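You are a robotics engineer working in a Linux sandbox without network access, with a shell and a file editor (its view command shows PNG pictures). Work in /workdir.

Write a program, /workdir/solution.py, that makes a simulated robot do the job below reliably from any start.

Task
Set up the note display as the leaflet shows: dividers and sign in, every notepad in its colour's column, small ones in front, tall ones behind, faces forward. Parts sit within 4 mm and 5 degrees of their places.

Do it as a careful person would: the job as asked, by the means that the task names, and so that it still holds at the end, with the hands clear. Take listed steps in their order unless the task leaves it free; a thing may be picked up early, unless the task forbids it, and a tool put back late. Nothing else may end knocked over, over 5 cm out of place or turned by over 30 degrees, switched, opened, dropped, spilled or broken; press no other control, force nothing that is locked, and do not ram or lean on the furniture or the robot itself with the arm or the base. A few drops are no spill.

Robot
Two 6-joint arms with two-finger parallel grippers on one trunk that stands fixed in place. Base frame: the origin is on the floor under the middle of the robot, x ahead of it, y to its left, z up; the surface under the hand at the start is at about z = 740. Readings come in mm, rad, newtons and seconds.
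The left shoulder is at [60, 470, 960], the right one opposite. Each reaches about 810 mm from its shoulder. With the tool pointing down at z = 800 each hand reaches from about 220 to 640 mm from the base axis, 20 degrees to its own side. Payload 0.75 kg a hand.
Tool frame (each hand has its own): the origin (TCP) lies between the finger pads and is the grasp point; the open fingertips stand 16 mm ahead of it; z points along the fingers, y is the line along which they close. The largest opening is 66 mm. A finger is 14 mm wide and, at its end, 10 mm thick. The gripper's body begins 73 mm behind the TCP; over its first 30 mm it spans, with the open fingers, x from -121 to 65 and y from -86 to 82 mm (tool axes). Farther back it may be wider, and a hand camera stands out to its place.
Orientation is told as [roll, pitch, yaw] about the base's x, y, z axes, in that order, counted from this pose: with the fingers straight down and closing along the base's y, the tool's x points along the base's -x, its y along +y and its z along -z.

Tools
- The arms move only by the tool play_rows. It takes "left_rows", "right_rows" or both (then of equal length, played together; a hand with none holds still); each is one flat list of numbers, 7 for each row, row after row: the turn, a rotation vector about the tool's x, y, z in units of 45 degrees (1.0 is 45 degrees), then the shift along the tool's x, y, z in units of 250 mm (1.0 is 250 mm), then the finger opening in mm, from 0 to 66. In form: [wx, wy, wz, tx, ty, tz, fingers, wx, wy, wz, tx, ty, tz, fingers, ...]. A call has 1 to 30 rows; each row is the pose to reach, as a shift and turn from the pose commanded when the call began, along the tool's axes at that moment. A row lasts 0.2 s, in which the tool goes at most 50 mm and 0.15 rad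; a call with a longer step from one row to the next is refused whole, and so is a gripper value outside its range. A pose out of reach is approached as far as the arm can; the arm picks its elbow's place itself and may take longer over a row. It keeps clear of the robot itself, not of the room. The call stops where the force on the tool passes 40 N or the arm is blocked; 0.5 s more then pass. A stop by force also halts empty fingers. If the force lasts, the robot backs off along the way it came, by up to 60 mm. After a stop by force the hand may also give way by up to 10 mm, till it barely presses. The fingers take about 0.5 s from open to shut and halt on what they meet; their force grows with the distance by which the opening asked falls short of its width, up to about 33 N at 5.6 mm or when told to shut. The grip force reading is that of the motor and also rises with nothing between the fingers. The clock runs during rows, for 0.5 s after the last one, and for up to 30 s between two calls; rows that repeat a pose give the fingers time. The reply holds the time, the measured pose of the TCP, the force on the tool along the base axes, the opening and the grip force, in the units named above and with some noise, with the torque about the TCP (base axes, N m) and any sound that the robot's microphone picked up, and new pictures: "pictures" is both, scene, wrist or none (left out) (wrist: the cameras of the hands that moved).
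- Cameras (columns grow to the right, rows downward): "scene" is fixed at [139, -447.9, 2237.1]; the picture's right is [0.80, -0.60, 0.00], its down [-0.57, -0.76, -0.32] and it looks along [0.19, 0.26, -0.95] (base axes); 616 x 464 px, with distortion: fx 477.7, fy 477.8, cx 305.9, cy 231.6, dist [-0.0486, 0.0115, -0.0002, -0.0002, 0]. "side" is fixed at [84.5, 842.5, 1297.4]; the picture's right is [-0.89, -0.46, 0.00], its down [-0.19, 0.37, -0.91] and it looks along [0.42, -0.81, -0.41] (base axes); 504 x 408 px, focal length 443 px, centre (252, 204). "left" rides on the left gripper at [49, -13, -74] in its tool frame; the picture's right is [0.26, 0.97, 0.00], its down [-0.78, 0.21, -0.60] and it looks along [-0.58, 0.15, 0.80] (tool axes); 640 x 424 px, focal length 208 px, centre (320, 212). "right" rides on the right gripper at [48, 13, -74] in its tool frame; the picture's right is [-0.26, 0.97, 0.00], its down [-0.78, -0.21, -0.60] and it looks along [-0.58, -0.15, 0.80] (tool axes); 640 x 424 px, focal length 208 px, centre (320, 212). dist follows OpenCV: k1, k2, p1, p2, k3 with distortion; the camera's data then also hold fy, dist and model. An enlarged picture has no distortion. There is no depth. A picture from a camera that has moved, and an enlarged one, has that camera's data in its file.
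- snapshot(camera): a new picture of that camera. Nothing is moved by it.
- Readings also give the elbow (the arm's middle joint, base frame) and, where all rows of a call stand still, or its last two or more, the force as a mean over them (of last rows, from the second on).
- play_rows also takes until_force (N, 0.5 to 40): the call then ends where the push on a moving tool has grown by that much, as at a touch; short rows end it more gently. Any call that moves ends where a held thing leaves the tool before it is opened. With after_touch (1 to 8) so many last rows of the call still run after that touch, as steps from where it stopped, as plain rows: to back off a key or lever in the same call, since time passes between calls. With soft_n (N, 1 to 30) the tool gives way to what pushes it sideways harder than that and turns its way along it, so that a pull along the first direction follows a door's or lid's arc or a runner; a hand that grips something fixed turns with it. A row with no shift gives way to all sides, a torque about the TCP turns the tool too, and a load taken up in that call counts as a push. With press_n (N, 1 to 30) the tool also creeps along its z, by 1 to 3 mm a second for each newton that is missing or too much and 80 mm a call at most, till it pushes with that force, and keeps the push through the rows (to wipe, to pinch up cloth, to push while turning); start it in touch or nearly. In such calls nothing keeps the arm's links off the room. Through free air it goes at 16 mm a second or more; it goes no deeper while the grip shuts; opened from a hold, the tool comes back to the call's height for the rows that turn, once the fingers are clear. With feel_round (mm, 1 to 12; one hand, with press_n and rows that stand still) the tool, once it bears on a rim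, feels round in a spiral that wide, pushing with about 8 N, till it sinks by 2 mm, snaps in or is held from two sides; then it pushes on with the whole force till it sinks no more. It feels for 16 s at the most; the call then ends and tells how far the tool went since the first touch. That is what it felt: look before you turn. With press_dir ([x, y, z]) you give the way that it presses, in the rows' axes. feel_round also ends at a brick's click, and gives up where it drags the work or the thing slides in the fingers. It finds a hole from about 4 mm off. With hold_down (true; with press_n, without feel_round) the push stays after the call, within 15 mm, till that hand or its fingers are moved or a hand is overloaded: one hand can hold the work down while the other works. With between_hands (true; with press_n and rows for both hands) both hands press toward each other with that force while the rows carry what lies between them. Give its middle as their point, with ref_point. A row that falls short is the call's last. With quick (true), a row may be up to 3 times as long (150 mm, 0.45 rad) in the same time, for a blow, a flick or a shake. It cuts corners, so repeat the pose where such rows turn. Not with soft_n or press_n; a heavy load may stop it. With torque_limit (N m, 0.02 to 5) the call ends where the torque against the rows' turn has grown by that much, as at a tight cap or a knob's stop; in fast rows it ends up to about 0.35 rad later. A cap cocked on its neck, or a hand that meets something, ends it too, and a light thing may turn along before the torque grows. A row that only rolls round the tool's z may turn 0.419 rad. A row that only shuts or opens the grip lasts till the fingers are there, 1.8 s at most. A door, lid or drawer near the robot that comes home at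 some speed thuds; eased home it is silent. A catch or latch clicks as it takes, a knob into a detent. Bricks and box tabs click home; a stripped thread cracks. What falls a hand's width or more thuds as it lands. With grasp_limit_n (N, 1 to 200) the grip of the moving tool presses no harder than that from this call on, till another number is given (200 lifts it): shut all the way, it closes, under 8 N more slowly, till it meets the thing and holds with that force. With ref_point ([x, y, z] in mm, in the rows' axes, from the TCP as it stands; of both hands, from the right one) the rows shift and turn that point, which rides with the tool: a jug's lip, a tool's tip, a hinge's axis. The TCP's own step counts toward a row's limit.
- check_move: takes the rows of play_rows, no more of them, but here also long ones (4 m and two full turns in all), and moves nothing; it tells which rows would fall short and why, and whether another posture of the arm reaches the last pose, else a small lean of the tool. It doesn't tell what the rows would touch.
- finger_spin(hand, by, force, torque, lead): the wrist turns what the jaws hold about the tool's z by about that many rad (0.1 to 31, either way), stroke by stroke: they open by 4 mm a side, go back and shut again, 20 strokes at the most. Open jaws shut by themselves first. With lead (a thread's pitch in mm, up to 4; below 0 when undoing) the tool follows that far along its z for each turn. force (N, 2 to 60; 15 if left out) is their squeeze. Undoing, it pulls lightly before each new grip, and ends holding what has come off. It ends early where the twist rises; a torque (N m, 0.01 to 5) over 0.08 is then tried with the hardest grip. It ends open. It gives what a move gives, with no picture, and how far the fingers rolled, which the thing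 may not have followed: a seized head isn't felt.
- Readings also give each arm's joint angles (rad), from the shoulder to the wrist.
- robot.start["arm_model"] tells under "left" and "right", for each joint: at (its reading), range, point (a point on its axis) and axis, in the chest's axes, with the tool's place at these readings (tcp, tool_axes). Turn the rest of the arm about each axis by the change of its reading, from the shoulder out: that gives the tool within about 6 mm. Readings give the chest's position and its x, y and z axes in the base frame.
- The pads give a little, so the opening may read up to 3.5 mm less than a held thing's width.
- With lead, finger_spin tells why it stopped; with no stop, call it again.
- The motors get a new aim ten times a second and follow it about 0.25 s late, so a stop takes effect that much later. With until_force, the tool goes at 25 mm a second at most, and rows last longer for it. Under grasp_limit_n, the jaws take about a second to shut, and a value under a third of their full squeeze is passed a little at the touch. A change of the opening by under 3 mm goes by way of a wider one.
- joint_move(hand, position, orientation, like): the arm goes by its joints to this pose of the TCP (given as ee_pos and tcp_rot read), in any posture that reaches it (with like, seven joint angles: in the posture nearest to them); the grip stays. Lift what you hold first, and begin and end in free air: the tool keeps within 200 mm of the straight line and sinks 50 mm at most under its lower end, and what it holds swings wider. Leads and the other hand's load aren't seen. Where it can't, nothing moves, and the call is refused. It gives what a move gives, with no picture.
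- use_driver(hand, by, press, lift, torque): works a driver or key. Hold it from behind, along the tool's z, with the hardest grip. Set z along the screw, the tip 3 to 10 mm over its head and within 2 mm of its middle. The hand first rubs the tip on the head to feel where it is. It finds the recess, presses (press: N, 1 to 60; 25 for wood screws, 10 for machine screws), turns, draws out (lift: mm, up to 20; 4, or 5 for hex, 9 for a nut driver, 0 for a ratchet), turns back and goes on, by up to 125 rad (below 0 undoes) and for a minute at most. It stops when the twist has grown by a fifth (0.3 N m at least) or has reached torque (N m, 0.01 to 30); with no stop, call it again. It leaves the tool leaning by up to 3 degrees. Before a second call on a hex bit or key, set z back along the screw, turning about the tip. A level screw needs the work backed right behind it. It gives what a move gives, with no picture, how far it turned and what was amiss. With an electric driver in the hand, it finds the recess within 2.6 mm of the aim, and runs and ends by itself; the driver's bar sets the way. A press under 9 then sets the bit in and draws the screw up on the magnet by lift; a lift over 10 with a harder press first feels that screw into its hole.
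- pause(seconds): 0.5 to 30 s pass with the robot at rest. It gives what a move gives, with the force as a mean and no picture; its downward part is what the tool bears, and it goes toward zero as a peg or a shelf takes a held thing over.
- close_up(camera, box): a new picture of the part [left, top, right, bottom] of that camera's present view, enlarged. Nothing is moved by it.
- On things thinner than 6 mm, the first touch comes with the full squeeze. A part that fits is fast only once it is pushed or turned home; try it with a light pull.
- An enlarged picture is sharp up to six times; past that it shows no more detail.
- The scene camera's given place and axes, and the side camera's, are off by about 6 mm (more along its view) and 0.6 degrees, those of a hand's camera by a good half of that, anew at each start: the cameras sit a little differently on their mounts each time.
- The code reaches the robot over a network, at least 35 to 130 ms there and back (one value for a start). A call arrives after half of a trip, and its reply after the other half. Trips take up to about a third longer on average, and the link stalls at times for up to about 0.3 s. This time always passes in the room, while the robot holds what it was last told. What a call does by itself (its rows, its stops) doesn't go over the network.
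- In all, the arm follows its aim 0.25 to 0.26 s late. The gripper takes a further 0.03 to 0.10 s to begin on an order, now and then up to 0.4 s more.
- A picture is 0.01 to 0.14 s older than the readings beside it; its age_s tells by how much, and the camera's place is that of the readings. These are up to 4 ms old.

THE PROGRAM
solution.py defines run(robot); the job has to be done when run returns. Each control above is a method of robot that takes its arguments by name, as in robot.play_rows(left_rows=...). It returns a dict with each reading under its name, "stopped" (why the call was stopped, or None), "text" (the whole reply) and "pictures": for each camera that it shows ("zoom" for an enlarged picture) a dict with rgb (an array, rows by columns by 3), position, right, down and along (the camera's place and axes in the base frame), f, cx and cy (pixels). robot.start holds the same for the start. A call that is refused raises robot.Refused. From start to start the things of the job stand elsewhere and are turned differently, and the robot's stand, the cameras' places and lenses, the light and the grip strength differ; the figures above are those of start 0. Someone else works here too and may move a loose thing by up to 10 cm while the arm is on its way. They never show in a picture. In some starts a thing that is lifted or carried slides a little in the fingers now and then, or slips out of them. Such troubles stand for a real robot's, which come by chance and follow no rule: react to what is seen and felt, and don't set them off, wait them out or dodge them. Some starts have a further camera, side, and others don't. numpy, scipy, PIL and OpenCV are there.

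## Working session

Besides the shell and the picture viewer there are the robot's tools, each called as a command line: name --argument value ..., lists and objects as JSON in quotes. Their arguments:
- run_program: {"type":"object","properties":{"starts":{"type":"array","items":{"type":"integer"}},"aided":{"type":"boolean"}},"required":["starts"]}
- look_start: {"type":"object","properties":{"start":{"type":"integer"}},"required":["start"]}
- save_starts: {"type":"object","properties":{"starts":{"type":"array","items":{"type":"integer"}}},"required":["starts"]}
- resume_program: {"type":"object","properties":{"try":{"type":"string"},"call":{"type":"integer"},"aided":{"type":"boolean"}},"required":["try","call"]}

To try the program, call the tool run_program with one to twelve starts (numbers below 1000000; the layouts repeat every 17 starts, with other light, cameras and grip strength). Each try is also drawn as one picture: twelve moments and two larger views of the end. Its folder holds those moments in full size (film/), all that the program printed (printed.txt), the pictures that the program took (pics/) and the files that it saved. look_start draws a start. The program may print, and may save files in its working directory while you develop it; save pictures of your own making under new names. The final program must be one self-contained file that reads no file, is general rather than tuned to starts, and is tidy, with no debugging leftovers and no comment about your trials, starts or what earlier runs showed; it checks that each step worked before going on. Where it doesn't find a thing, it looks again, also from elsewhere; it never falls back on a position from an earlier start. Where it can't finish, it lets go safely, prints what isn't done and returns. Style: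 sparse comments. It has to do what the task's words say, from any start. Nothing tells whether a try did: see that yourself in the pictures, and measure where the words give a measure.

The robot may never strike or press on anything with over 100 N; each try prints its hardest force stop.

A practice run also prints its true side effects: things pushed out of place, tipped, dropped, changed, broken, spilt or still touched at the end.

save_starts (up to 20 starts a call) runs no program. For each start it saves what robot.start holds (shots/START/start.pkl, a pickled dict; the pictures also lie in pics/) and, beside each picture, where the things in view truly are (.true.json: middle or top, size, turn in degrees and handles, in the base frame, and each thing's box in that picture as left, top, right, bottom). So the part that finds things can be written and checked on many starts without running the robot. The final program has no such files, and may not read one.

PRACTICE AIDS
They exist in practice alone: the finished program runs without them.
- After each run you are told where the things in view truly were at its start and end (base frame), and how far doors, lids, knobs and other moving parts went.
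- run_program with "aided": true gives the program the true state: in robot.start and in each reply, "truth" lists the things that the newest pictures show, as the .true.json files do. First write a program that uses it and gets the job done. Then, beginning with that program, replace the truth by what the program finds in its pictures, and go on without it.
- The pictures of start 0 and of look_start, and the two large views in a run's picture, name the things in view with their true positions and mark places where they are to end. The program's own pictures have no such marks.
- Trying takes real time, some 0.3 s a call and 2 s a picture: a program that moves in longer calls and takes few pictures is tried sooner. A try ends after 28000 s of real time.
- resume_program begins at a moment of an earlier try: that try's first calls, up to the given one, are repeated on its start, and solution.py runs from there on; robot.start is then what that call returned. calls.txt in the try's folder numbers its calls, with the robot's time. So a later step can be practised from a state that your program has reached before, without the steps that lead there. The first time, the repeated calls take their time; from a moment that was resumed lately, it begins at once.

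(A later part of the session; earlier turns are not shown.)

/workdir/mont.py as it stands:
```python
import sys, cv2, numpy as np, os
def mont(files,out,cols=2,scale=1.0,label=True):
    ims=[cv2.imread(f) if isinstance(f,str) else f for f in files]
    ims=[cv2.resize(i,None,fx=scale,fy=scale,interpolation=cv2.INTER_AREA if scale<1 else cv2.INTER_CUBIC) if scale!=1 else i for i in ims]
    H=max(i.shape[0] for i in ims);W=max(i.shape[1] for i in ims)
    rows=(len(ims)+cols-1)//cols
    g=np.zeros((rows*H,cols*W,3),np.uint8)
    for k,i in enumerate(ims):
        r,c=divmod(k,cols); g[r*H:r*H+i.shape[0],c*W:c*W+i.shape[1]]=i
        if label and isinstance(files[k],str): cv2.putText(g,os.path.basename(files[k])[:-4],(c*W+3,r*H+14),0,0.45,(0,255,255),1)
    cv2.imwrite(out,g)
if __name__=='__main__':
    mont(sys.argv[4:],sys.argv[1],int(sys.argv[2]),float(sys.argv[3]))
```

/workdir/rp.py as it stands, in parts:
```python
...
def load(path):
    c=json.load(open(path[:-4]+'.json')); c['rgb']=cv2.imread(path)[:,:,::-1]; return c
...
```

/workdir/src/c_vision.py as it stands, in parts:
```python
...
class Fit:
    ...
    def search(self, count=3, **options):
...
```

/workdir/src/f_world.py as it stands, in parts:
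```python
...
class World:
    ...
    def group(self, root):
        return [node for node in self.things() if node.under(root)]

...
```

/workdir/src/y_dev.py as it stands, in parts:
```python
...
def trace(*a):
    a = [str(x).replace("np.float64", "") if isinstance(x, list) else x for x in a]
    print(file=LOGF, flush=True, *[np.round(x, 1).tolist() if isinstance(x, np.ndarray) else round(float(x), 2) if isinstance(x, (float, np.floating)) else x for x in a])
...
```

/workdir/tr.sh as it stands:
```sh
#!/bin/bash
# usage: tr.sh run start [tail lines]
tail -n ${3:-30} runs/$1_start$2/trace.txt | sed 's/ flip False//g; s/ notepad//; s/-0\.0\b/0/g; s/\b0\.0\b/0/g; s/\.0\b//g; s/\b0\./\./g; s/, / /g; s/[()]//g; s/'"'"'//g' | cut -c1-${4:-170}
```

View /workdir/runs/018_start7/film.png

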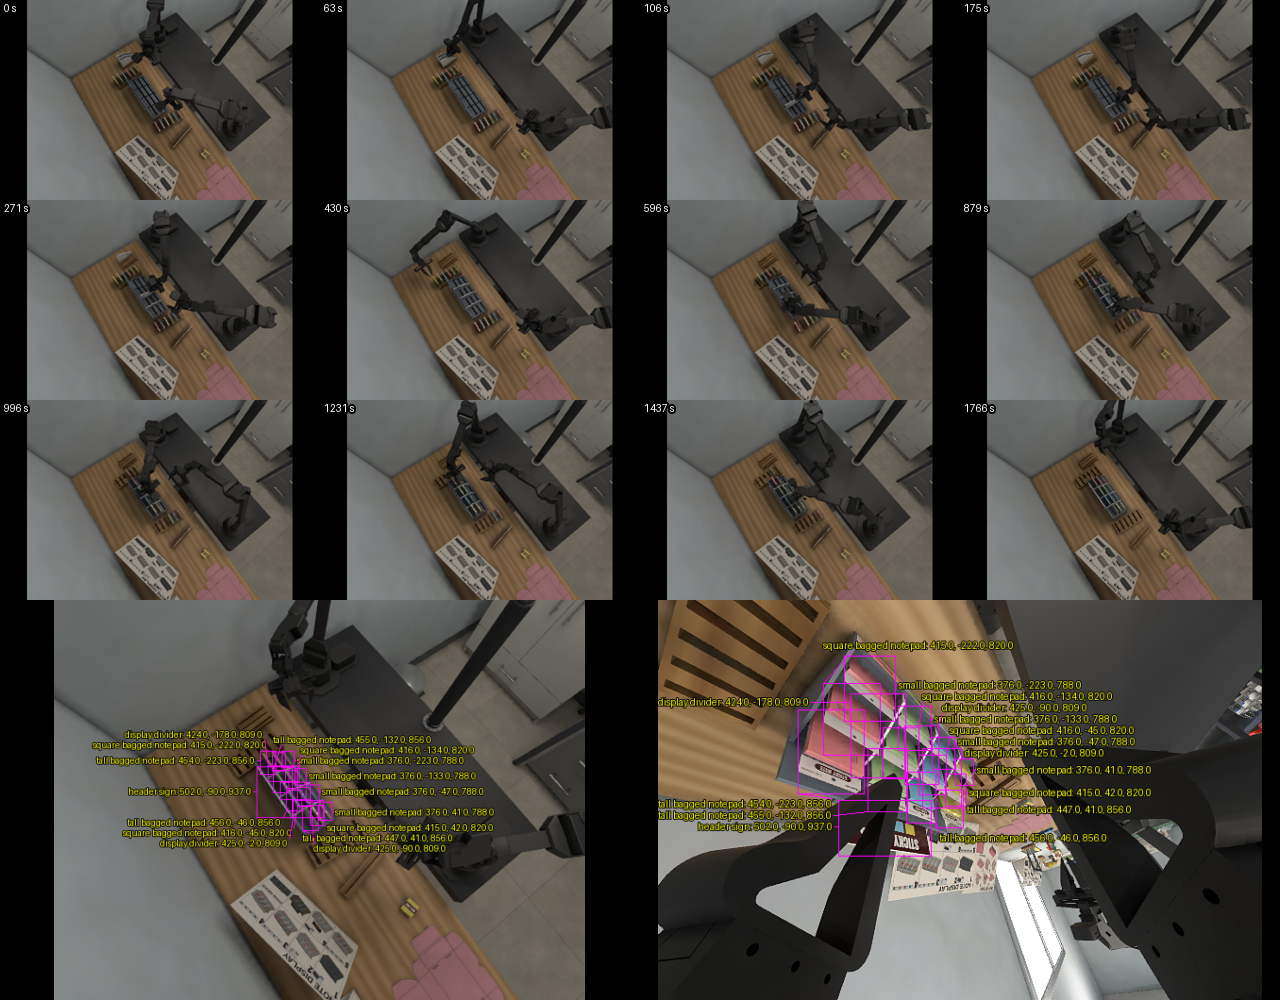

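```bash
cd /workdir; for s in 0 1 2 3 5 7; do echo == $s; grep -E "^(empty|LOST|TROUBLE|STOPPED|BLOCKED|PLACED)" runs/018_start$s/trace.txt | sed 's/ notepad//; s/-0\.0\b/0/g; s/\b0\.0\b/0/g; s/\.0\b//g; s/\b0\./\./g; s/, / /g; s/[()]//g' | cut -c1-150; done
```

```text
== 0
empty 23.8 0
empty 23.4 0
PLACED divider .83 [0 -.6 -.2 .6 .2 -.1]
PLACED divider .83 [0 -.2 0 .6 -.8 -.4]
BLOCKED 58.8 [.3 -.6 -.4 -.3 .5 57.6]
PLACED divider .84 [-.1 -.4 -.2 .7 -.9 -.2]
BLOCKED 70 [-.9 .1 -.3 -2.7 -2.6 69]
PLACED yellow tall .77 [-.1 -.3 -.1 0 .2 -.1]
PLACED blue tall .77 [0 -.2 -.3 1 -1.6 0]
PLACED green tall .76 [.1 -.3 -.3 1.2 -.4 0]
PLACED pink tall .78 [.1 -.3 .1 .1 -.8 0]
PLACED yellow square .78 [-.1 .2 -.1 1.3 .2 -.2]
PLACED blue square .8 [0 0 0 .3 -1.4 0]
PLACED green square .75 [0 0 -.3 .8 .5 0]
LOST the pink square slipped out of the fingers [.1 65.9 .2 .5] [.1 .1 -.1 -.5 -.1 10.3] 763
PLACED pink square .8 [.1 .1 .1 0 .6 0]
PLACED yellow small .78 [0 0 0 -.1 .9 -.1]
PLACED blue small .8 [0 0 0 1.3 -1 0]
PLACED green small .77 [.1 0 -.4 .5 -.2 .1]
PLACED pink small .79 [.1 -.2 -.2 .5 -.7 .1]
PLACED sign .79 [0 -1 .5 .9 -.7 5.2]
== 1
empty 24 0
empty 25.2 0
TROUBLE the divider is not seen in the hand 62
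== 2
empty 20.9 0
empty 22 .2
PLACED divider .85 [0 -.2 -.2 .7 .2 -.2]
PLACED divider .85 [.1 -.2 -.1 .6 .1 -.1]
BLOCKED 83.4 [.1 .1 0 -1.3 .6 80]
BLOCKED 83.4 [-.6 .7 -.1 -.5 .6 79.7]
PLACED divider .85 [-.1 -.3 -.2 .7 .1 -.1]
BLOCKED 70 [0 -.6 .3 -3.4 -.8 66]
PLACED yellow tall .81 [.1 -.1 0 .3 1.8 .1]
PLACED blue tall .79 [.1 0 -.3 .6 .3 0]
PLACED green tall .76 [.1 0 .1 .8 .6 0]
PLACED pink tall .79 [.2 0 0 1 -1 .1]
PLACED yellow square .79 [0 -.1 -.1 -.2 .4 .1]
PLACED blue square .79 [.1 .1 0 .9 .6 0]
PLACED green square .7 [0 -.8 -.1 .7 .1 .2]
PLACED pink square .74 [.2 0 .2 .3 -.2 .1]
PLACED yellow small .81 [.1 0 -.1 1.1 -.4 0]
PLACED blue small .78 [0 0 .1 .9 1.3 0]
PLACED green small .77 [0 -.4 -.3 .5 1.2 .1]
PLACED pink small .77 [0 .1 -.4 .5 -.2 .1]
PLACED sign .82 [.1 -.2 .2 .9 .5 4.9]
== 3
empty 25.7 0
empty 24.4 .2
PLACED divider .83 [0 -.3 -.2 .8 -.3 -.2]
PLACED divider .85 [-.1 -.2 0 .8 -1 -.2]
PLACED divider .84 [-.1 -.1 0 .4 -1.1 -.2]
PLACED yellow tall .77 [0 -.1 -.1 1.1 1.3 0]
BLOCKED 70 [1 .5 0 -4.8 4.7 68.8]
PLACED blue tall .77 [.1 -.1 -.2 .8 1.1 0]
PLACED green tall .76 [.1 .3 -.5 -.3 1.3 .1]
PLACED pink tall .79 [.1 -.1 -.1 -.2 -.4 .1]
PLACED yellow square .79 [0 .1 0 .7 .1 0]
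PLACED blue square .79 [0 0 .1 1 .4 .1]
PLACED green square .78 [-.1 -.2 0 1.2 1.3 .2]
PLACED pink square .8 [.1 0 .1 1.1 .4 .1]
PLACED yellow small .8 [0 -.1 .6 .7 .5 0]
BLOCKED 60 [-1 -4.8 .1 -1.3 -2 59.7]
BLOCKED 60 [-.6 -5.7 .3 0 -3.1 64.9]
PLACED blue small .8 [.1 .1 .1 .8 -.7 -.1]
PLACED green small .77 [0 -.2 0 1.1 .4 .1]
PLACED pink small .77 [.1 -.2 0 .7 .7 0]
BLOCKED 22 [.1 .7 .4 .2 .5 21.9]
BLOCKED 22 [.1 -.7 .1 -.2 1.6 22.1]
PLACED sign .76 [0 -1.6 .4 1.9 -.5 5]
== 5
empty 16.6 .2
empty 19.1 0
BLOCKED 38.9 [.1 -.2 -.3 .1 .2 37.2]
PLACED divider .82 [-.1 -.3 -.2 .6 -.6 -.1]
PLACED divider .83 [.1 -.3 0 .9 -.6 -.3]
PLACED divider .82 [-.3 0 -.1 .4 -1.2 -.2]
PLACED yellow tall .78 [.1 .1 .1 .3 -1.2 -.2]
PLACED blue tall .75 [.1 -.3 .4 .4 -2.1 0]
PLACED green tall .77 [.2 .2 -.2 .4 .8 0]
PLACED pink tall .78 [.2 -.3 -.2 -.1 -.7 -.2]
PLACED yellow square .81 [.1 .9 .1 .3 1.4 -.3]
PLACED blue square .78 [.1 .3 -.1 .8 .8 0]
PLACED green square .76 [.1 .2 -.2 .7 -.1 0]
PLACED pink square .78 [.2 .1 -.1 .2 0 -.2]
PLACED yellow small .79 [0 .3 0 -.3 -1.2 -.1]
PLACED blue small .77 [.1 -.2 0 1.2 -.9 .1]
PLACED green small .77 [0 .2 -.2 1 .9 -.1]
LOST the pink small slipped out of the fingers [.1 65.6 17.4 .1] [0 .2 -.5 83.6 -403.4 83.1] 944
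TROUBLE the pink small was lost 954
TROUBLE the sign is not seen in the hand 986
== 7
empty 15.6 0
empty 18.1 .1
BLOCKED 83.4 [.9 .6 -.3 -.3 1 81.9]
BLOCKED 83.4 [-.2 -.4 -.3 -2.3 .2 79.4]
PLACED divider .82 [.1 -.4 -.1 .3 .2 -.2]
PLACED divider .84 [0 -.1 -.1 .4 .1 -.3]
PLACED divider .85 [0 -.2 -.1 .6 -.5 -.1]
PLACED yellow tall .8 [.1 -.2 .2 1.1 .3 0]
PLACED blue tall .77 [0 .1 -.1 .9 -.8 0]
PLACED green tall .77 [0 0 .1 -.6 1.5 0]
PLACED pink tall .8 [.1 -.1 -.1 -1.1 -.9 .1]
PLACED yellow square .8 [0 .1 .1 .2 0 0]
LOST the blue square slipped out of the fingers [.1 8.2 0 1.2] [-.2 .4 -.2 -2.4 -.9 9.5] 606
PLACED blue square .79 [-.1 .2 0 1 .5 0]
PLACED green square .76 [-.1 .1 -.4 .6 -.1 0]
PLACED pink square .8 [0 0 -.2 .1 -.2 .1]
PLACED yellow small .82 [0 .3 0 1.1 -1.2 -.2]
BLOCKED 60 [-.9 -4.6 -.3 -1.3 -3 65.5]
BLOCKED 60 [0 -4.9 -.2 -1.8 -.3 59.1]
BLOCKED 60 [.4 -4.7 -.2 -3.4 -.8 57.1]
BLOCKED 60 [.2 -4.6 -.2 -.6 -.8 54.7]
BLOCKED 60 [0 -4.5 -.4 -.2 -2.5 53.8]
PLACED blue small .76 [0 -.2 0 .9 -1.4 .1]
PLACED green small .78 [-.1 .1 0 .7 .5 0]
PLACED pink small .8 [0 -.1 -.1 1.1 -1 .1]
BLOCKED 22 [.2 .6 -.3 .7 -.2 18.3]
PLACED sign .78 [-.2 .2 -.3 .2 -.7 4.5]
```

```bash
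cd /workdir; ./tr.sh 018 1 14 200; echo; ./tr.sh 018 5 30 200
```

```text
  settled 0 [.2 .1 -.1 .2 0 .5]
  look right .81 [.3 -.1 0 0 -1.7 -.1] [.64 [0 .1 -.3 -.1 .2 1.6] T[-.2 -.8 2.2]] 13
INHAND 33 [-.4 .1 -.3 -.1 -.5 1.8] [.1 0 -.7 2.6 -.9 46.2]
  route right 160 160 -9.12 27 [21.1 6]
  arrived right [-.8 -.5 -.1 -1.8 3.5 -6] [1 .5 1.5 -1 .9 1.7]
  post left 1.37 [480.8 -44.8 833.6] [387.6 155 968]
  route left 0 0 3 11 [25 25]
  arrived left [.3 -.2 .4 -.9 -1 .1] [.6 0 2.1 1.2 .4 -1.6]
  look left .75 [.9 .2 1.1 -.7 1.1 1.4] [] 14
  look right .81 [.2 -.5 .1 .7 -1.8 3.6] [.53 [1.3 -.1 -2 0 5.1 .5] T[-.2 .3 -14]] 15
  look left .75 [0 .1 -.3 1.1 .2 1.2] [.17 [1.3 -.1 -2 0 5.1 .5] T[-.2 .3 -14]] 16
  look right .82 [0 .1 -.1 .7 0 .4] [.58 [.4 .2 -2 .5 17.9 1.2] T[13.4 -.3 -12.9]] 17
  look left .75 [0 .1 -.1 1.1 -.2 .4] [.18 [.4 .2 -2 .5 17.9 1.2] T[13.4 -.3 -12.9]] 18
TROUBLE the divider is not seen in the hand 62

  route left 0 0 3 31 [25 25]
  arrived left [.3 .2 .2 1 -1.3 -1.1] [1.6 .1 2.2 -.8 1.1 2]
  look left .75 [.1 .3 -.3 -.1 0 -2.5] [] 235
  look left .8 [0 0 0 .2 .4 .2] [.41 [.1 -10.2 .1 -.6 -.7 -.5] T?] 236
TROUBLE the pink small was lost 954
clock 1429.5 cpu 615.14 call 955
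PLAN sign 3.89 | left tilt 30 thick 4 at [ . 33. 74.] | right tilt 60 thick 4 at [  . -39.  68.] | [0 1.5] [322.8 -60 906.1]
  route left 0 0 2.05 10 [25 22.4]
  arrived left [-.5 .5 .1 3.7 -.1 4.2] [.9 .1 2.3 -.8 .6 1.5]
  look left .74 [.1 -.2 0 1.8 3.2 .9] [.83 [-.1 .4 -.3 0 -.1 -.1] T[2.5 1.3 .2]] 237
  look left .74 [.1 -.1 .1 .8 0 0] [.84 [-.1 .1 .1 -.2 0 -.1] T[2.5 1.6 .1]] 238
  settled 0 [.4 .4 .2 -1.2 .5 -3.4]
  settled 1 [0 0 .1 0 .7 .4]
CLOSED sign 3.4 23.9 [-.1 0 .1 .5 -.5 .6]
  look left .75 [-.2 0 -.1 .1 .5 -.8] [.8 [-.1 .3 .1 -.1 -.1 -1.1] T[2.4 1.5 -1.5]] 239
  settled 1 [-.3 0 0 .5 -.6 .4]
  settled 1 [.3 .1 -.3 .4 -.3 -.7]
  look left .77 [-.1 .1 0 .2 .6 -1.1] [.78 [-.1 .2 0 -.1 0 -.5] T[2 2.5 -1.9]] 240
INHAND 24.1 [-.2 .4 .1 -.2 -.3 -.8] [-.1 -.1 .5 2.5 .1 45.8]
  route left 160 160 3 30 [25 25]
  arrived left [0 .4 0 .1 1.9 2.6] [1 .4 1.3 .4 1 -.8]
  post right 1.18 [322.8 -60 948.2] [148.3 -75.3 1061.5]
  route right 80 40 3 31 [25 25]
  arrived right [.2 0 .2 -1.7 -.6 .6] [1.7 .1 1.7 -.9 1.5 1.8]
  look right .72 [-.2 .1 0 -.2 -.6 -1] [] 241
  look left .37 [-.1 .5 -.3 -.4 -.9 1.4] [.55 [-1.1 -1.3 -.1 1.8 .8 8.8] T[1 0 .4]] 242
  look right .72 [.1 -.1 -.1 .6 .3 .7] [.83 [-1.1 -1.3 -.1 1.8 .8 8.8] T[1 0 .4]] 243
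  look left .35 [.3 .6 -.2 -.3 .8 1.3] [.49 [-1.2 -1.5 .4 .7 .4 10.2] T[1.1 -.1 .7]] 244
  look right .73 [.1 0 -.2 1.1 .2 1.2] [.83 [-1.2 -1.5 .4 .7 .4 10.2] T[1.1 -.1 .7]] 245
TROUBLE the sign is not seen in the hand 986
```

```bash
cd /workdir; ./tr.sh 018 1 30 200 | head -18; python3 mont.py v/m.png 2 0.7 runs/018_start1/ov/013.jpg runs/018_start1/ov/014.jpg runs/018_start1/ov/015.jpg runs/018_start1/ov/016.jpg; python3 mont.py v/m2.png 2 0.7 runs/018_start5/ov/234.jpg runs/018_start5/ov/236.jpg runs/018_start5/ov/242.jpg runs/018_start5/ov/243.jpg
```

```text
  arrived right [-.2 .1 -.1 .1 1.1 -.6] [1.3 0 2.3 -1 .8 2]
  look right .81 [-3.6 -1.3 -7.2 -.6 23.4 -2.3] [] 7
labels [yellow blue green pink] .99 8
  route right 0 0 3 30 [25 25]
  arrived right [.1 -.3 0 0 1 -.8] [.5 -.4 2.1 .4 1.3 -.7]
PLAN divider 1.33 | right tilt 50 thick 4.8 at [  . -24.  73.] |  | [0 1.5] 
  route right 0 40 2.97 19 [25 21.2]
  arrived right [0 .3 .2 1 1.2 -.8] [-.1 -.1 2.7 .1 -.3 0]
  look right .58 [-1.1 .9 -1.1 6.4 6.1 -5.7] [.46 [0 -2.8 -1 -.6 0 0] T[.5 3 -.1]] 9
  look right .76 [.9 .1 .4 .1 -3.8 .2] [.65 [0 2.9 .9 .5 .2 0] T[.3 -.4 0]] 10
  look right .8 [.5 .2 .1 .3 -2.4 .1] [.67 [0 0 .1 .1 .1 0] T[.9 -.5 0]] 11
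  settled 0 [.1 .1 .2 -.5 1.7 -.4]
  settled 1 [-.1 .5 .4 -.4 0 0]
CLOSED divider 4.1 33 [.6 -.4 .8 .1 -1.5 .4]
  look right .8 [-.6 -.1 .1 1.1 1.7 -1.2] [.55 [0 0 -.3 .1 .1 .4] T[-.9 -.7 .7]] 12
  settled 3 [-.1 .7 -.3 -.1 -.6 -1.5]
  settled 0 [.2 .1 -.1 .2 0 .5]
  look right .81 [.3 -.1 0 0 -1.7 -.1] [.64 [0 .1 -.3 -.1 .2 1.6] T[-.2 -.8 2.2]] 13
```

View /workdir/v/m.png

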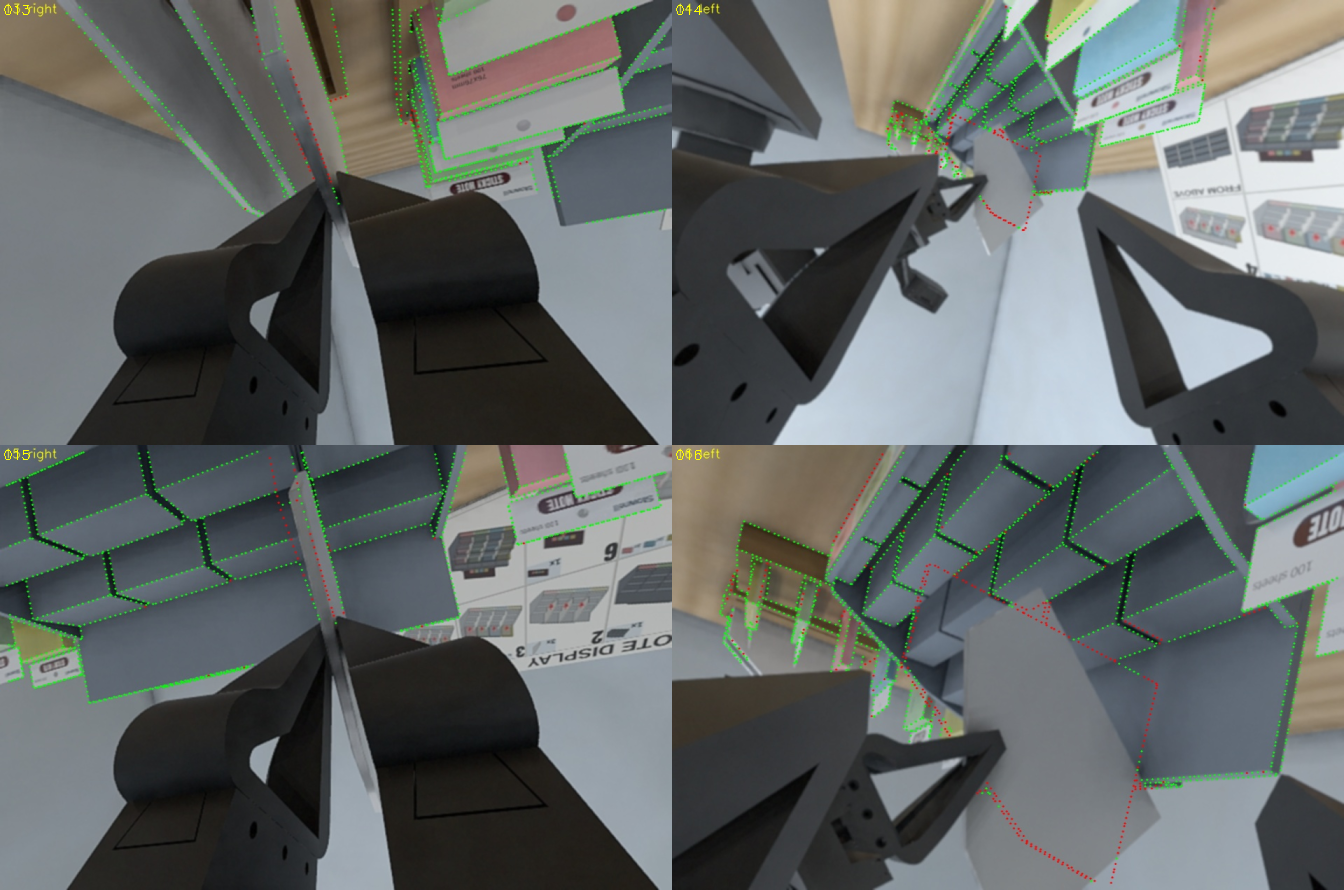

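View /workdir/v/m2.png

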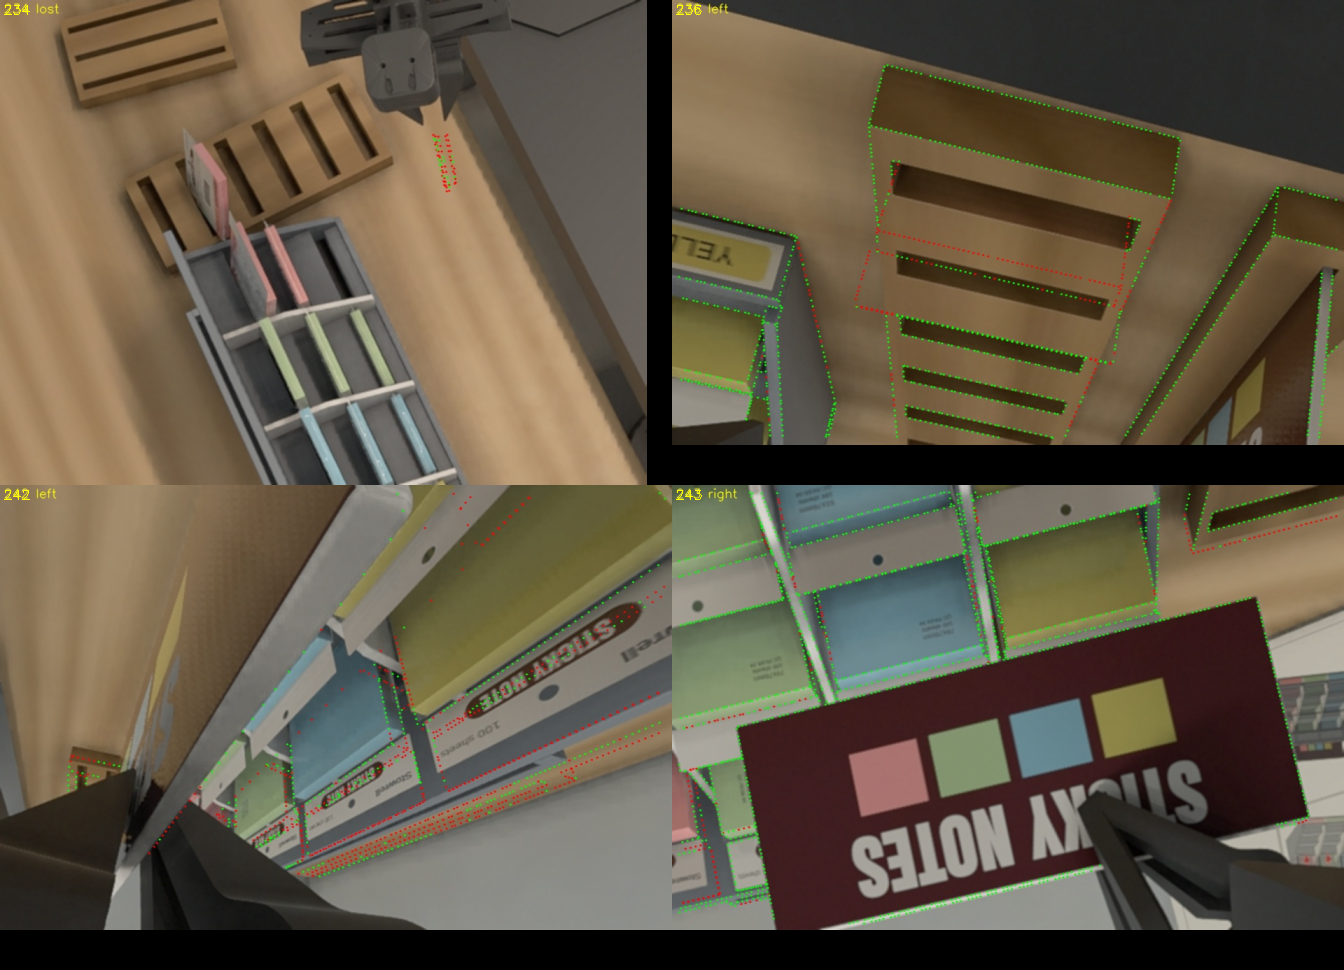

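```bash
cd /workdir; python3 - <<'E'
import re,ast
for s in (0,2,3,5,7):
    plan=None
    for l in open(f'runs/018_start{s}/trace.txt'):
        if l.startswith('PLAN'): plan=l.strip().replace(' flip False','').replace(' notepad','')[5:120]
        if l.startswith('INHAND'):
            v=ast.literal_eval(re.search(r'\[.*?\]',l).group(0))
            if max(map(abs,v[:3]))>1.8 or max(map(abs,v[3:]))>2.6: print(s,v,plan)
E
grep -n -B22 "^LOST" runs/018_start5/trace.txt | sed 's/ flip False//g; s/ notepad//; s/-0\.0\b/0/g; s/\b0\.0\b/0/g; s/\.0\b//g; s/\b0\./\./g; s/, / /g' | cut -c1-140; sed -n 940,946p runs/018_start5/calls.txt | cut -c1-250
```

```text
0 [-9.9, 0.9, 0.4, -1.3, -11.9, -19.1] divider 1.31 | right tilt 50 thick 4.8 at [ 0. -4. 87.] |  | [0.0, 1.5]
0 [0.1, -0.1, 0.0, 0.5, -0.0, -3.5] blue tall 6.47 | left tilt 40 thick 0.5 at [  5.  20. 123.] | right tilt 60 thick 0.5 at [  5. -34. 123.] | [0.0, 7
0 [-0.2, -0.2, 0.1, 0.7, -0.3, -9.7] blue tall 6.47 | left tilt 40 thick 0.5 at [  5.  20. 123.] | right tilt 60 thick 0.5 at [  5. -34. 123.] | [0.0, 7
0 [0.2, -0.1, -0.0, 0.4, 0.4, -3.4] green tall 0.56 | right tilt 50 thick 0.5 at [  5.  -2. 123.] |  | [0.0, 1.5]
2 [0.2, 0.1, 2.3, 1.5, -0.3, 0.6] yellow square 1.49 | left tilt 50 thick 0.5 at [ 2. 32. 96.] |  | [-1.9, 2.5]
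3 [-0.3, 0.5, 0.5, -0.5, 0.9, -3.9] yellow small 5.06 | right tilt 40 thick 0.5 at [  2. -20.  72.] | left tilt 60 thick 0.5 at [ 2. 34. 69.] | [0.0, 1
5 [-0.5, -0.0, -0.1, 0.1, 1.2, -3.1] divider 1.03 | right tilt 25 thick 4.8 at [ 0.  1. 92.] |  | [0.0, 1.5]
5 [-0.5, -0.1, -0.0, 0.5, -1.1, -2.9] yellow tall 0.44 | right tilt 40 thick 0.5 at [  5. -20. 123.] |  | [0.0, 1.5]
5 [0.3, -0.2, -0.1, 0.7, -1.2, -11.0] yellow tall 0.44 | right tilt 40 thick 0.5 at [  5. -20. 123.] |  | [0.0, 1.5]
5 [0.2, -0.1, 0.1, -0.2, -0.6, -4.6] pink square 0.8 | right tilt 0 thick 0.5 at [ 2.  0. 99.] |  | [-1.9, 2.5]
7 [-3.1, 0.0, -0.3, 0.1, -4.6, -3.1] divider 1.33 | right tilt 50 thick 4.8 at [  0. -24.  73.] |  | [0.0, 1.5]
7 [0.4, -0.1, -0.1, 0.3, 3.2, 1.4] divider 0.03 | right tilt 15 thick 4.8 at [ 0.  4. 92.] |  | [0.0, 1.5]
7 [-0.3, -0.0, -0.2, 0.0, -1.3, 3.0] blue square 0.73 | right tilt 10 thick 0.5 at [ 3. -3. 99.] |  | [-1.9, 2.5]
7 [-0.3, -0.0, -0.0, 0.0, -0.5, 3.4] pink square 1.19 | right tilt 10 thick 0.5 at [ 3. -3. 99.] |  | [-1.9, 2.5]
651-  look right .72 [-.1 .5 0 -.4 .3 .4] [((.68) [.5 0 .1 0 .5 0] 'T[-.7 .2 .1]')] 227
652-  look left .8 [0 0 .1 .7 -.4 .6] [((.78) [.5 0 .1 0 .5 0] 'T[-.7 .2 .1]')] 228
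653-RELEASE [-.1 -2.7 0 .7 1.7 3.4]
654-  look right .72 [0 .3 .2 -.3 -.3 -.1] [((.74) [0 .2 -.2 1 .9 -.1] 'T[-.4 .3 -.4]')] 229
655-  look left .8 [0 0 .1 .8 -.1 .3] [((.79) [0 .2 -.2 1 .9 -.1] 'T[-.4 .3 -.4]')] 230
656-PLACED green small .77 [0 .2 -.2 1 .9 -.1]
657-clock 1347.3 cpu 586.4 call 923
658-PLAN pink small 1.49 | right tilt 60 thick .5 at [  2. -34.  69.] |  | [0 1.5] 
659-  route left 0 0 3 26 [25 25]
660-  arrived left [-.1 .1 -.4 .2 -.1 -.3] [.5 -.4 2 .5 1.3 -.8]
661-  route right 140 90 2.95 36 [18.7 25]
662-  arrived right [-.2 0 0 -.7 -.1 -.7] [1 .6 1.6 -1.3 -.5 1.1]
663-  look right .76 [.3 0 -.2 -1.1 -1 .2] [((.72) [.2 -.3 .2 .1 0 0] 'T[1.5 1.4 -.3]')] 231
664-  settled 0 [0 -.2 .3 .2 .4 .2]
665-  settled 1 [.1 .2 0 .4 -.3 -.9]
666-CLOSED pink small .1 21.7 [.4 -.2 -.2 -1.6 -.5 0]
667-  look right .82 [-.1 0 0 -.4 -.3 .1] [((.72) [.1 .1 .3 .1 .1 .4] 'T[2.1 1.1 .3]')] 232
668-  settled 1 [.6 -.8 -.3 .4 .5 -.5]
669-  settled 2 [.3 .2 0 -.1 -.1 -.8]
670-  look right .83 [-.1 -.2 0 .3 -.5 -.9] [((.78) [0 0 -.1 .1 0 -.1] 'T[2 .1 .2]')] 233
671-INHAND 21.1 [-.2 .1 .3 0 -1 -1.2] [.2 0 .1 .2 -.4 45.5]
672-  route right 160 160 -26.44 53 [25 11]
673:LOST the pink small slipped out of the fingers [(.1 65.6) (17.4 .1)] [0 .2 -.5 83.6 -403.4 83.1] 944
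940 1385.9 s play_rows
941 1386.0 s snapshot
942 1386.2 s close_up
943 1403.6 s play_rows
944 1408.8 s play_rows
945 1410.0 s play_rows
946 1411.0 s play_rows
```

```bash
cd /workdir; python3 - <<'E'
import pickle
for s,tgt in ((7,(455,41)),(5,(455,-271))):
    S=pickle.load(open(f'runs/018_start{s}/states.pkl','rb')); last=None
    for st in S:
        for t in st['truth']:
            for x in t:
                if 'tall' in x['name'] and abs(x['centre'][0]-tgt[0])<12 and abs(x['centre'][1]-tgt[1])<10 and x['centre'][2]<858:
                    if last is None or abs(x['centre'][0]-last)>1.5:
                        print(s,st['shot'],st['call'],x); last=x['centre'][0]
E
grep -h "route" runs/018_start*/trace.txt | awk '$5<0' | cut -c1-80 | sort -k5 -n | head -30; grep -h "route" runs/018_start*/trace.txt | wc -l
```

```text
7 85 343 {'name': 'tall bagged notepad', 'centre': [455.0, 43.0, 857.0], 'size': [79.0, 10.0, 132.0], 'yaw': -90.0, 'tilt': 1, 'foot_top_z': [790.0, 924.0]}
7 284 1125 {'name': 'tall bagged notepad', 'centre': [447.0, 41.0, 856.0], 'size': [79.0, 10.0, 132.0], 'yaw': -90.0, 'tilt': 8, 'foot_top_z': [790.0, 923.0]}
5 130 521 {'name': 'tall bagged notepad', 'centre': [455.0, -273.0, 857.0], 'size': [79.0, 10.0, 132.0], 'yaw': -90.0, 'tilt': 0, 'foot_top_z': [790.0, 923.0]}
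5 235 952 {'name': 'tall bagged notepad', 'centre': [447.0, -271.0, 856.0], 'size': [79.0, 10.0, 132.0], 'yaw': -90.0, 'tilt': 8, 'foot_top_z': [790.0, 923.0]}
  route right 160 160 -26.44 53 [25.0, 11.0]
  route left 160 160 -23.9 45 [25.0, 17.9]
  route right 160 160 -11.25 28 [23.0, 6.0]
  route right 160 160 -11.02 22 [13.8, 6.0]
  route right 160 160 -11.01 23 [25.0, 6.0]
  route right 160 160 -10.89 49 [22.1, 6.0]
  route right 160 160 -10.76 20 [25.0, 6.0]
  route right 160 160 -10.25 42 [22.2, 6.0]
  route right 160 160 -10.15 24 [22.1, 6.0]
  route right 160 160 -10.12 30 [21.0, 6.0]
  route right 160 160 -10.02 26 [23.0, 6.0]
  route right 160 160 -9.23 31 [22.1, 6.0]
  route right 160 160 -9.12 27 [21.1, 6.0]
  route right 160 160 -8.54 25 [17.7, 6.0]
  route right 160 160 -6.68 14 [25.0, 11.5]
  route right 160 160 -6.58 27 [23.5, 6.0]
  route right 160 160 -6.55 15 [25.0, 10.3]
  route right 160 160 -6.24 20 [25.0, 10.4]
  route right 160 160 -6.24 21 [25.0, 10.5]
  route right 160 160 -6.22 37 [25.0, 3.1]
  route right 160 160 -5.76 16 [25.0, 9.5]
  route right 160 160 -5.62 25 [25.0, 6.0]
  route right 160 160 -4.86 21 [25.0, 8.1]
  route right 160 160 -4.66 20 [25.0, 11.2]
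  route right 160 160 -4.55 30 [21.1, 6.0]
  route right 160 160 -4.53 22 [23.4, 14.3]
  route right 160 160 -3.84 9 [25.0, 11.6]
  route right 160 160 -3.78 22 [21.1, 17.7]
  route right 160 160 -3.4 18 [25.0, 10.1]
  route right 160 160 -3.36 21 [25.0, 9.6]
432
```

```bash
cd /workdir; ./tr.sh 018 7 48 150 | grep -v settled; grep -n "route.* -2[0-9]\." runs/018_start*/trace.txt
```

```text
PLAN sign 1.49 | left tilt 60 thick 4 at [ . 39. 68.] |  | [0 1.5] 
  route right 160 160 -.32 18 [19.6 25]
  arrived right [-.1 -.4 -.1 0 .9 -1.2] [.5 -.4 2 .4 1.2 -.8]
  route left 0 40 2.07 20 [25 20.9]
  arrived left [0 0 -.2 -.2 -1.9 -.2] [1 .2 2.6 -1.7 1 2.7]
  look left .72 [-.3 .4 -.8 .1 2.4 -1.4] [.82 [-.1 .5 .1 0 0 0] T[-3.4 0 .3]] 281
CLOSED sign 3.2 23.4 [-.1 .1 0 .3 -.1 .6]
  look left .81 [0 -.4 .1 1.3 -1 .5] [.83 [-.1 .2 .2 -.2 -.3 0] T[-2.9 -1.3 -2.1]] 282
  look left .75 [.2 -.4 0 1.8 .8 -.9] [.84 [0 -.1 -.1 .1 -.2 0] T[-5.4 -.9 -2]] 283
INHAND 23.4 [-.2 .1 .1 -.2 -.3 .7] [-.2 0 -.3 1.6 1.5 43.7]
  route left 160 160 -23.9 45 [25 17.9]
  arrived left [.4 0 0 2 -2.3 2.5] [.7 .8 .9 1 .9 -1.3]
  post right 1.02 [500.7 -92.1 912] [378.7 -136.5 1004.2]
  route right 0 0 3 24 [25 25]
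  arrived right [.1 .4 -.1 1.5 -.5 .5] [1 0 2 -1.1 .6 1.4]
  look right .73 [.1 -.3 .3 -1.1 0 -.4] [] 284
  look left .69 [-.1 0 0 1.7 .2 -1.9] [.83 [.4 -.2 .1 .8 -.1 .6] T[.4 .7 -.6]] 285
  look right .75 [0 -.1 0 -.5 .7 -.2] [.83 [.4 -.2 .1 .8 -.1 .6] T[.4 .7 -.6]] 286
INHAND 23.1 [.2 -.2 .2 .6 -.4 1.3]
  look left .6 [-.3 -.2 .3 -2.8 -.2 -1.2] [.8 [.3 -.1 .3 .7 .2 .4] T[.3 .6 -.2]] 287
  look right .76 [-.3 -.2 0 -1.4 1.5 0] [.83 [.3 -.1 .3 .7 .2 .4] T[.3 .6 -.2]] 288
  DOWN 15 [.3 .4 .1 1 -.4 18.8]
  look left .59 [0 .1 .2 -.4 .3 -1] [.83 [-.2 .4 -.3 -.7 -.6 -1.2] T[.3 .5 -.4]] 289
  look right .75 [-.1 .1 0 -.4 .5 .5] [.82 [-.2 .4 -.3 -.7 -.6 -1.2] T[.3 .5 -.4]] 290
BLOCKED 22 [.2 .6 -.3 .7 -.2 18.3]
  look left .64 [-.1 -.1 .3 -.5 -.4 -.2] [.83 [.2 -.1 .5 .6 .6 1] T[1.1 -.2 -.4]] 291
  look right .76 [0 -.1 0 .3 .3 .1] [.83 [.2 -.1 .5 .6 .6 1] T[1.1 -.2 -.4]] 292
  DOWN 15 [.4 .3 .3 .7 .7 15.9]
  DOWN 1.5 [-.6 0 .5 1.3 -1.6 5.2]
  look left .63 [.2 .2 0 -.3 .1 -.3] [.84 [.4 -.1 -.3 -.3 .7 -.9] T[1.1 .2 -.1]] 293
  look right .75 [0 .1 0 .1 .2 .4] [.8 [.4 -.1 -.3 -.3 .7 -.9] T[1.1 .2 -.1]] 294
RELEASE [0 0 .1 1 -.7 4.6]
  look left .67 [.1 .1 .1 -1.5 .5 -.9] [.74 [-.2 .2 -.3 .2 -.7 4.5] T[.4 .3 -.2]] 295
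  look right .75 [0 0 0 .1 0 .2] [.79 [-.2 .2 -.3 .2 -.7 4.5] T[.4 .3 -.2]] 296
PLACED sign .78 [-.2 .2 -.3 .2 -.7 4.5]
clock 1756 cpu 759.33 call 1168
  route left 0 0 3 16 [17.8 25]
  arrived left [0 -.1 0 1.2 -.3 -.5] [.5 -.4 2 .4 1.3 -.8]
  route right 0 0 3 24 [25 25]
  arrived right [-.1 0 .1 .4 -.5 2] [.5 -.4 2 .4 1.2 -.8]
runs/018_start5/trace.txt:672:  route right 160 160 -26.44 53 [25.0, 11.0]
runs/018_start7/trace.txt:797:  route left 160 160 -23.9 45 [25.0, 17.9]
```

```bash
cd /workdir; cat sim.py; cat rp.py; ls shots | head -30 | tr '\n' ' '; cat mont.py
```

```text
"""offline: a World built from truth, for planner tests"""
import sys; sys.path.insert(0,'/workdir')
import json,glob
for f in ('a_geom','b_model','c_vision','d_kin','e_arm','f_world','g_plan','y_dev'): exec(open(f'/workdir/src/{f}.py').read())
src=open('/workdir/dev.py').read(); exec(src[src.index('def truth'):src.index('def world')])
def make(st):
    class R: start=pickle.load(open(f'/workdir/shots/{st%17}/start.pkl','rb'))
    w=World(R); tr=truth(st); D=pickle.load(open('/workdir/D.pkl','rb'))[st%17]
    w.display.T=shift(round((D[0,3]-25)/50)*50+25,round((D[1,3]+90)/50)*50-90,740)
    for r,n in zip(w.racks,'LRVS'): r.T=tr[n]
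    for p,c in zip(w.parts,'pink blue green yellow blue pink yellow green pink blue green yellow'.split()): p.colour=c
    return w
if __name__=='__main__':
  for st in map(int,sys.argv[1:]):
    w=make(st); P=Planner(w); print('start',st,w.display.T[:2,3])
    for part in w.assign(COLOURS):
        t=time.time()
        try:
            give,take,E,spot=P.plan(part)
            a=take.arm; G=part.goal.world()@E
            a.held=None; a.grip=take.opening
            busy=[n for h in (0,MOUTHS[part.kind][0]+18) for n in a.ghost_at(a.best_posture(raised(G@take.T,min(h,MOUTHS[part.kind][0]+10))))]
            P.post(w.other(a),raised(G,MOUTHS[part.kind][0])[:3,3],G[:3,0],busy)
        except Trouble as e: print('TROUBLE',e)
        part.parent,part.T=part.goal,np.eye(4)
        if time.time()-t>3: print('   slow',round(time.time()-t,1))
"""offline replay of logged looks"""
import sys; sys.path.insert(0,'/workdir')
import json,glob,re
for f in ('a_geom','b_model','c_vision','d_kin','e_arm','f_world','g_plan','h_job','y_dev'): exec(open(f'/workdir/src/{f}.py').read())
from mont import mont
def load(path):
    c=json.load(open(path[:-4]+'.json')); c['rgb']=cv2.imread(path)[:,:,::-1]; return c
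class Run:
    def __init__(s,run,st):
        s.dir=f'/workdir/runs/{run}_start{st}'; s.st=st
        s.states=pickle.load(open(s.dir+'/states.pkl','rb'))
        s.files=sorted((f for f in glob.glob(s.dir+'/pics/*.png') if not os.path.basename(f).startswith('000')),key=lambda f:int(os.path.basename(f).split('_')[0]))
    def index(s,shot): return next(i for i,x in enumerate(s.states) if x['shot']>=shot)
    def get(s,i,which='after'):
        class R: start=pickle.load(open(f'/workdir/shots/{s.st%17}/start.pkl','rb'))
        w=World(R); x=s.states[i]; st=x[which]
        for p in w.parts: p.goal=Node(np.eye(4))
        N=all_nodes(w)
        for n,e in zip(N,st):
            if e is not None: n.T,n.parent,n.colour=e[0].copy(),None if e[1] is None else N[e[1]],e[2]
        for a,h in zip(w.arms,x['held']): a.held=N[h] if h else None
        views=[View(load(s.files[k]),N[c]) for k,c in x['views']]
        return w,views,[(N[k],L) for k,L in x['free']]
def draw(view,bodies,sc=1,only=None,gamma=.7,spacing=4):
    im=(255*(np.clip(view.image[:,:,::-1],0,255)/255)**gamma).astype(np.uint8); im=cv2.resize(im,None,fx=sc,fy=sc,interpolation=cv2.INTER_CUBIC)
    m=Marks(view,bodies,spacing,only)
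    if len(m.px):
        o,w=m.edges(3); ok=((np.abs(o)<1.2)&(w>.1)).any(1)
        for p,k in zip(m.px,ok): cv2.circle(im,tuple(int(v) for v in np.round(((p+.5)*sc-.5)*16)),13,(0,255,0) if k else (0,0,255),-1,cv2.LINE_AA,4)
    return im
0 1 10 11 12 13 14 15 16 2 3 4 5 6 7 8 9 import sys, cv2, numpy as np, os
def mont(files,out,cols=2,scale=1.0,label=True):
    ims=[cv2.imread(f) if isinstance(f,str) else f for f in files]
    ims=[cv2.resize(i,None,fx=scale,fy=scale,interpolation=cv2.INTER_AREA if scale<1 else cv2.INTER_CUBIC) if scale!=1 else i for i in ims]
    H=max(i.shape[0] for i in ims);W=max(i.shape[1] for i in ims)
    rows=(len(ims)+cols-1)//cols
    g=np.zeros((rows*H,cols*W,3),np.uint8)
    for k,i in enumerate(ims):
        r,c=divmod(k,cols); g[r*H:r*H+i.shape[0],c*W:c*W+i.shape[1]]=i
        if label and isinstance(files[k],str): cv2.putText(g,os.path.basename(files[k])[:-4],(c*W+3,r*H+14),0,0.45,(0,255,255),1)
    cv2.imwrite(out,g)
if __name__=='__main__':
    mont(sys.argv[4:],sys.argv[1],int(sys.argv[2]),float(sys.argv[3]))
```

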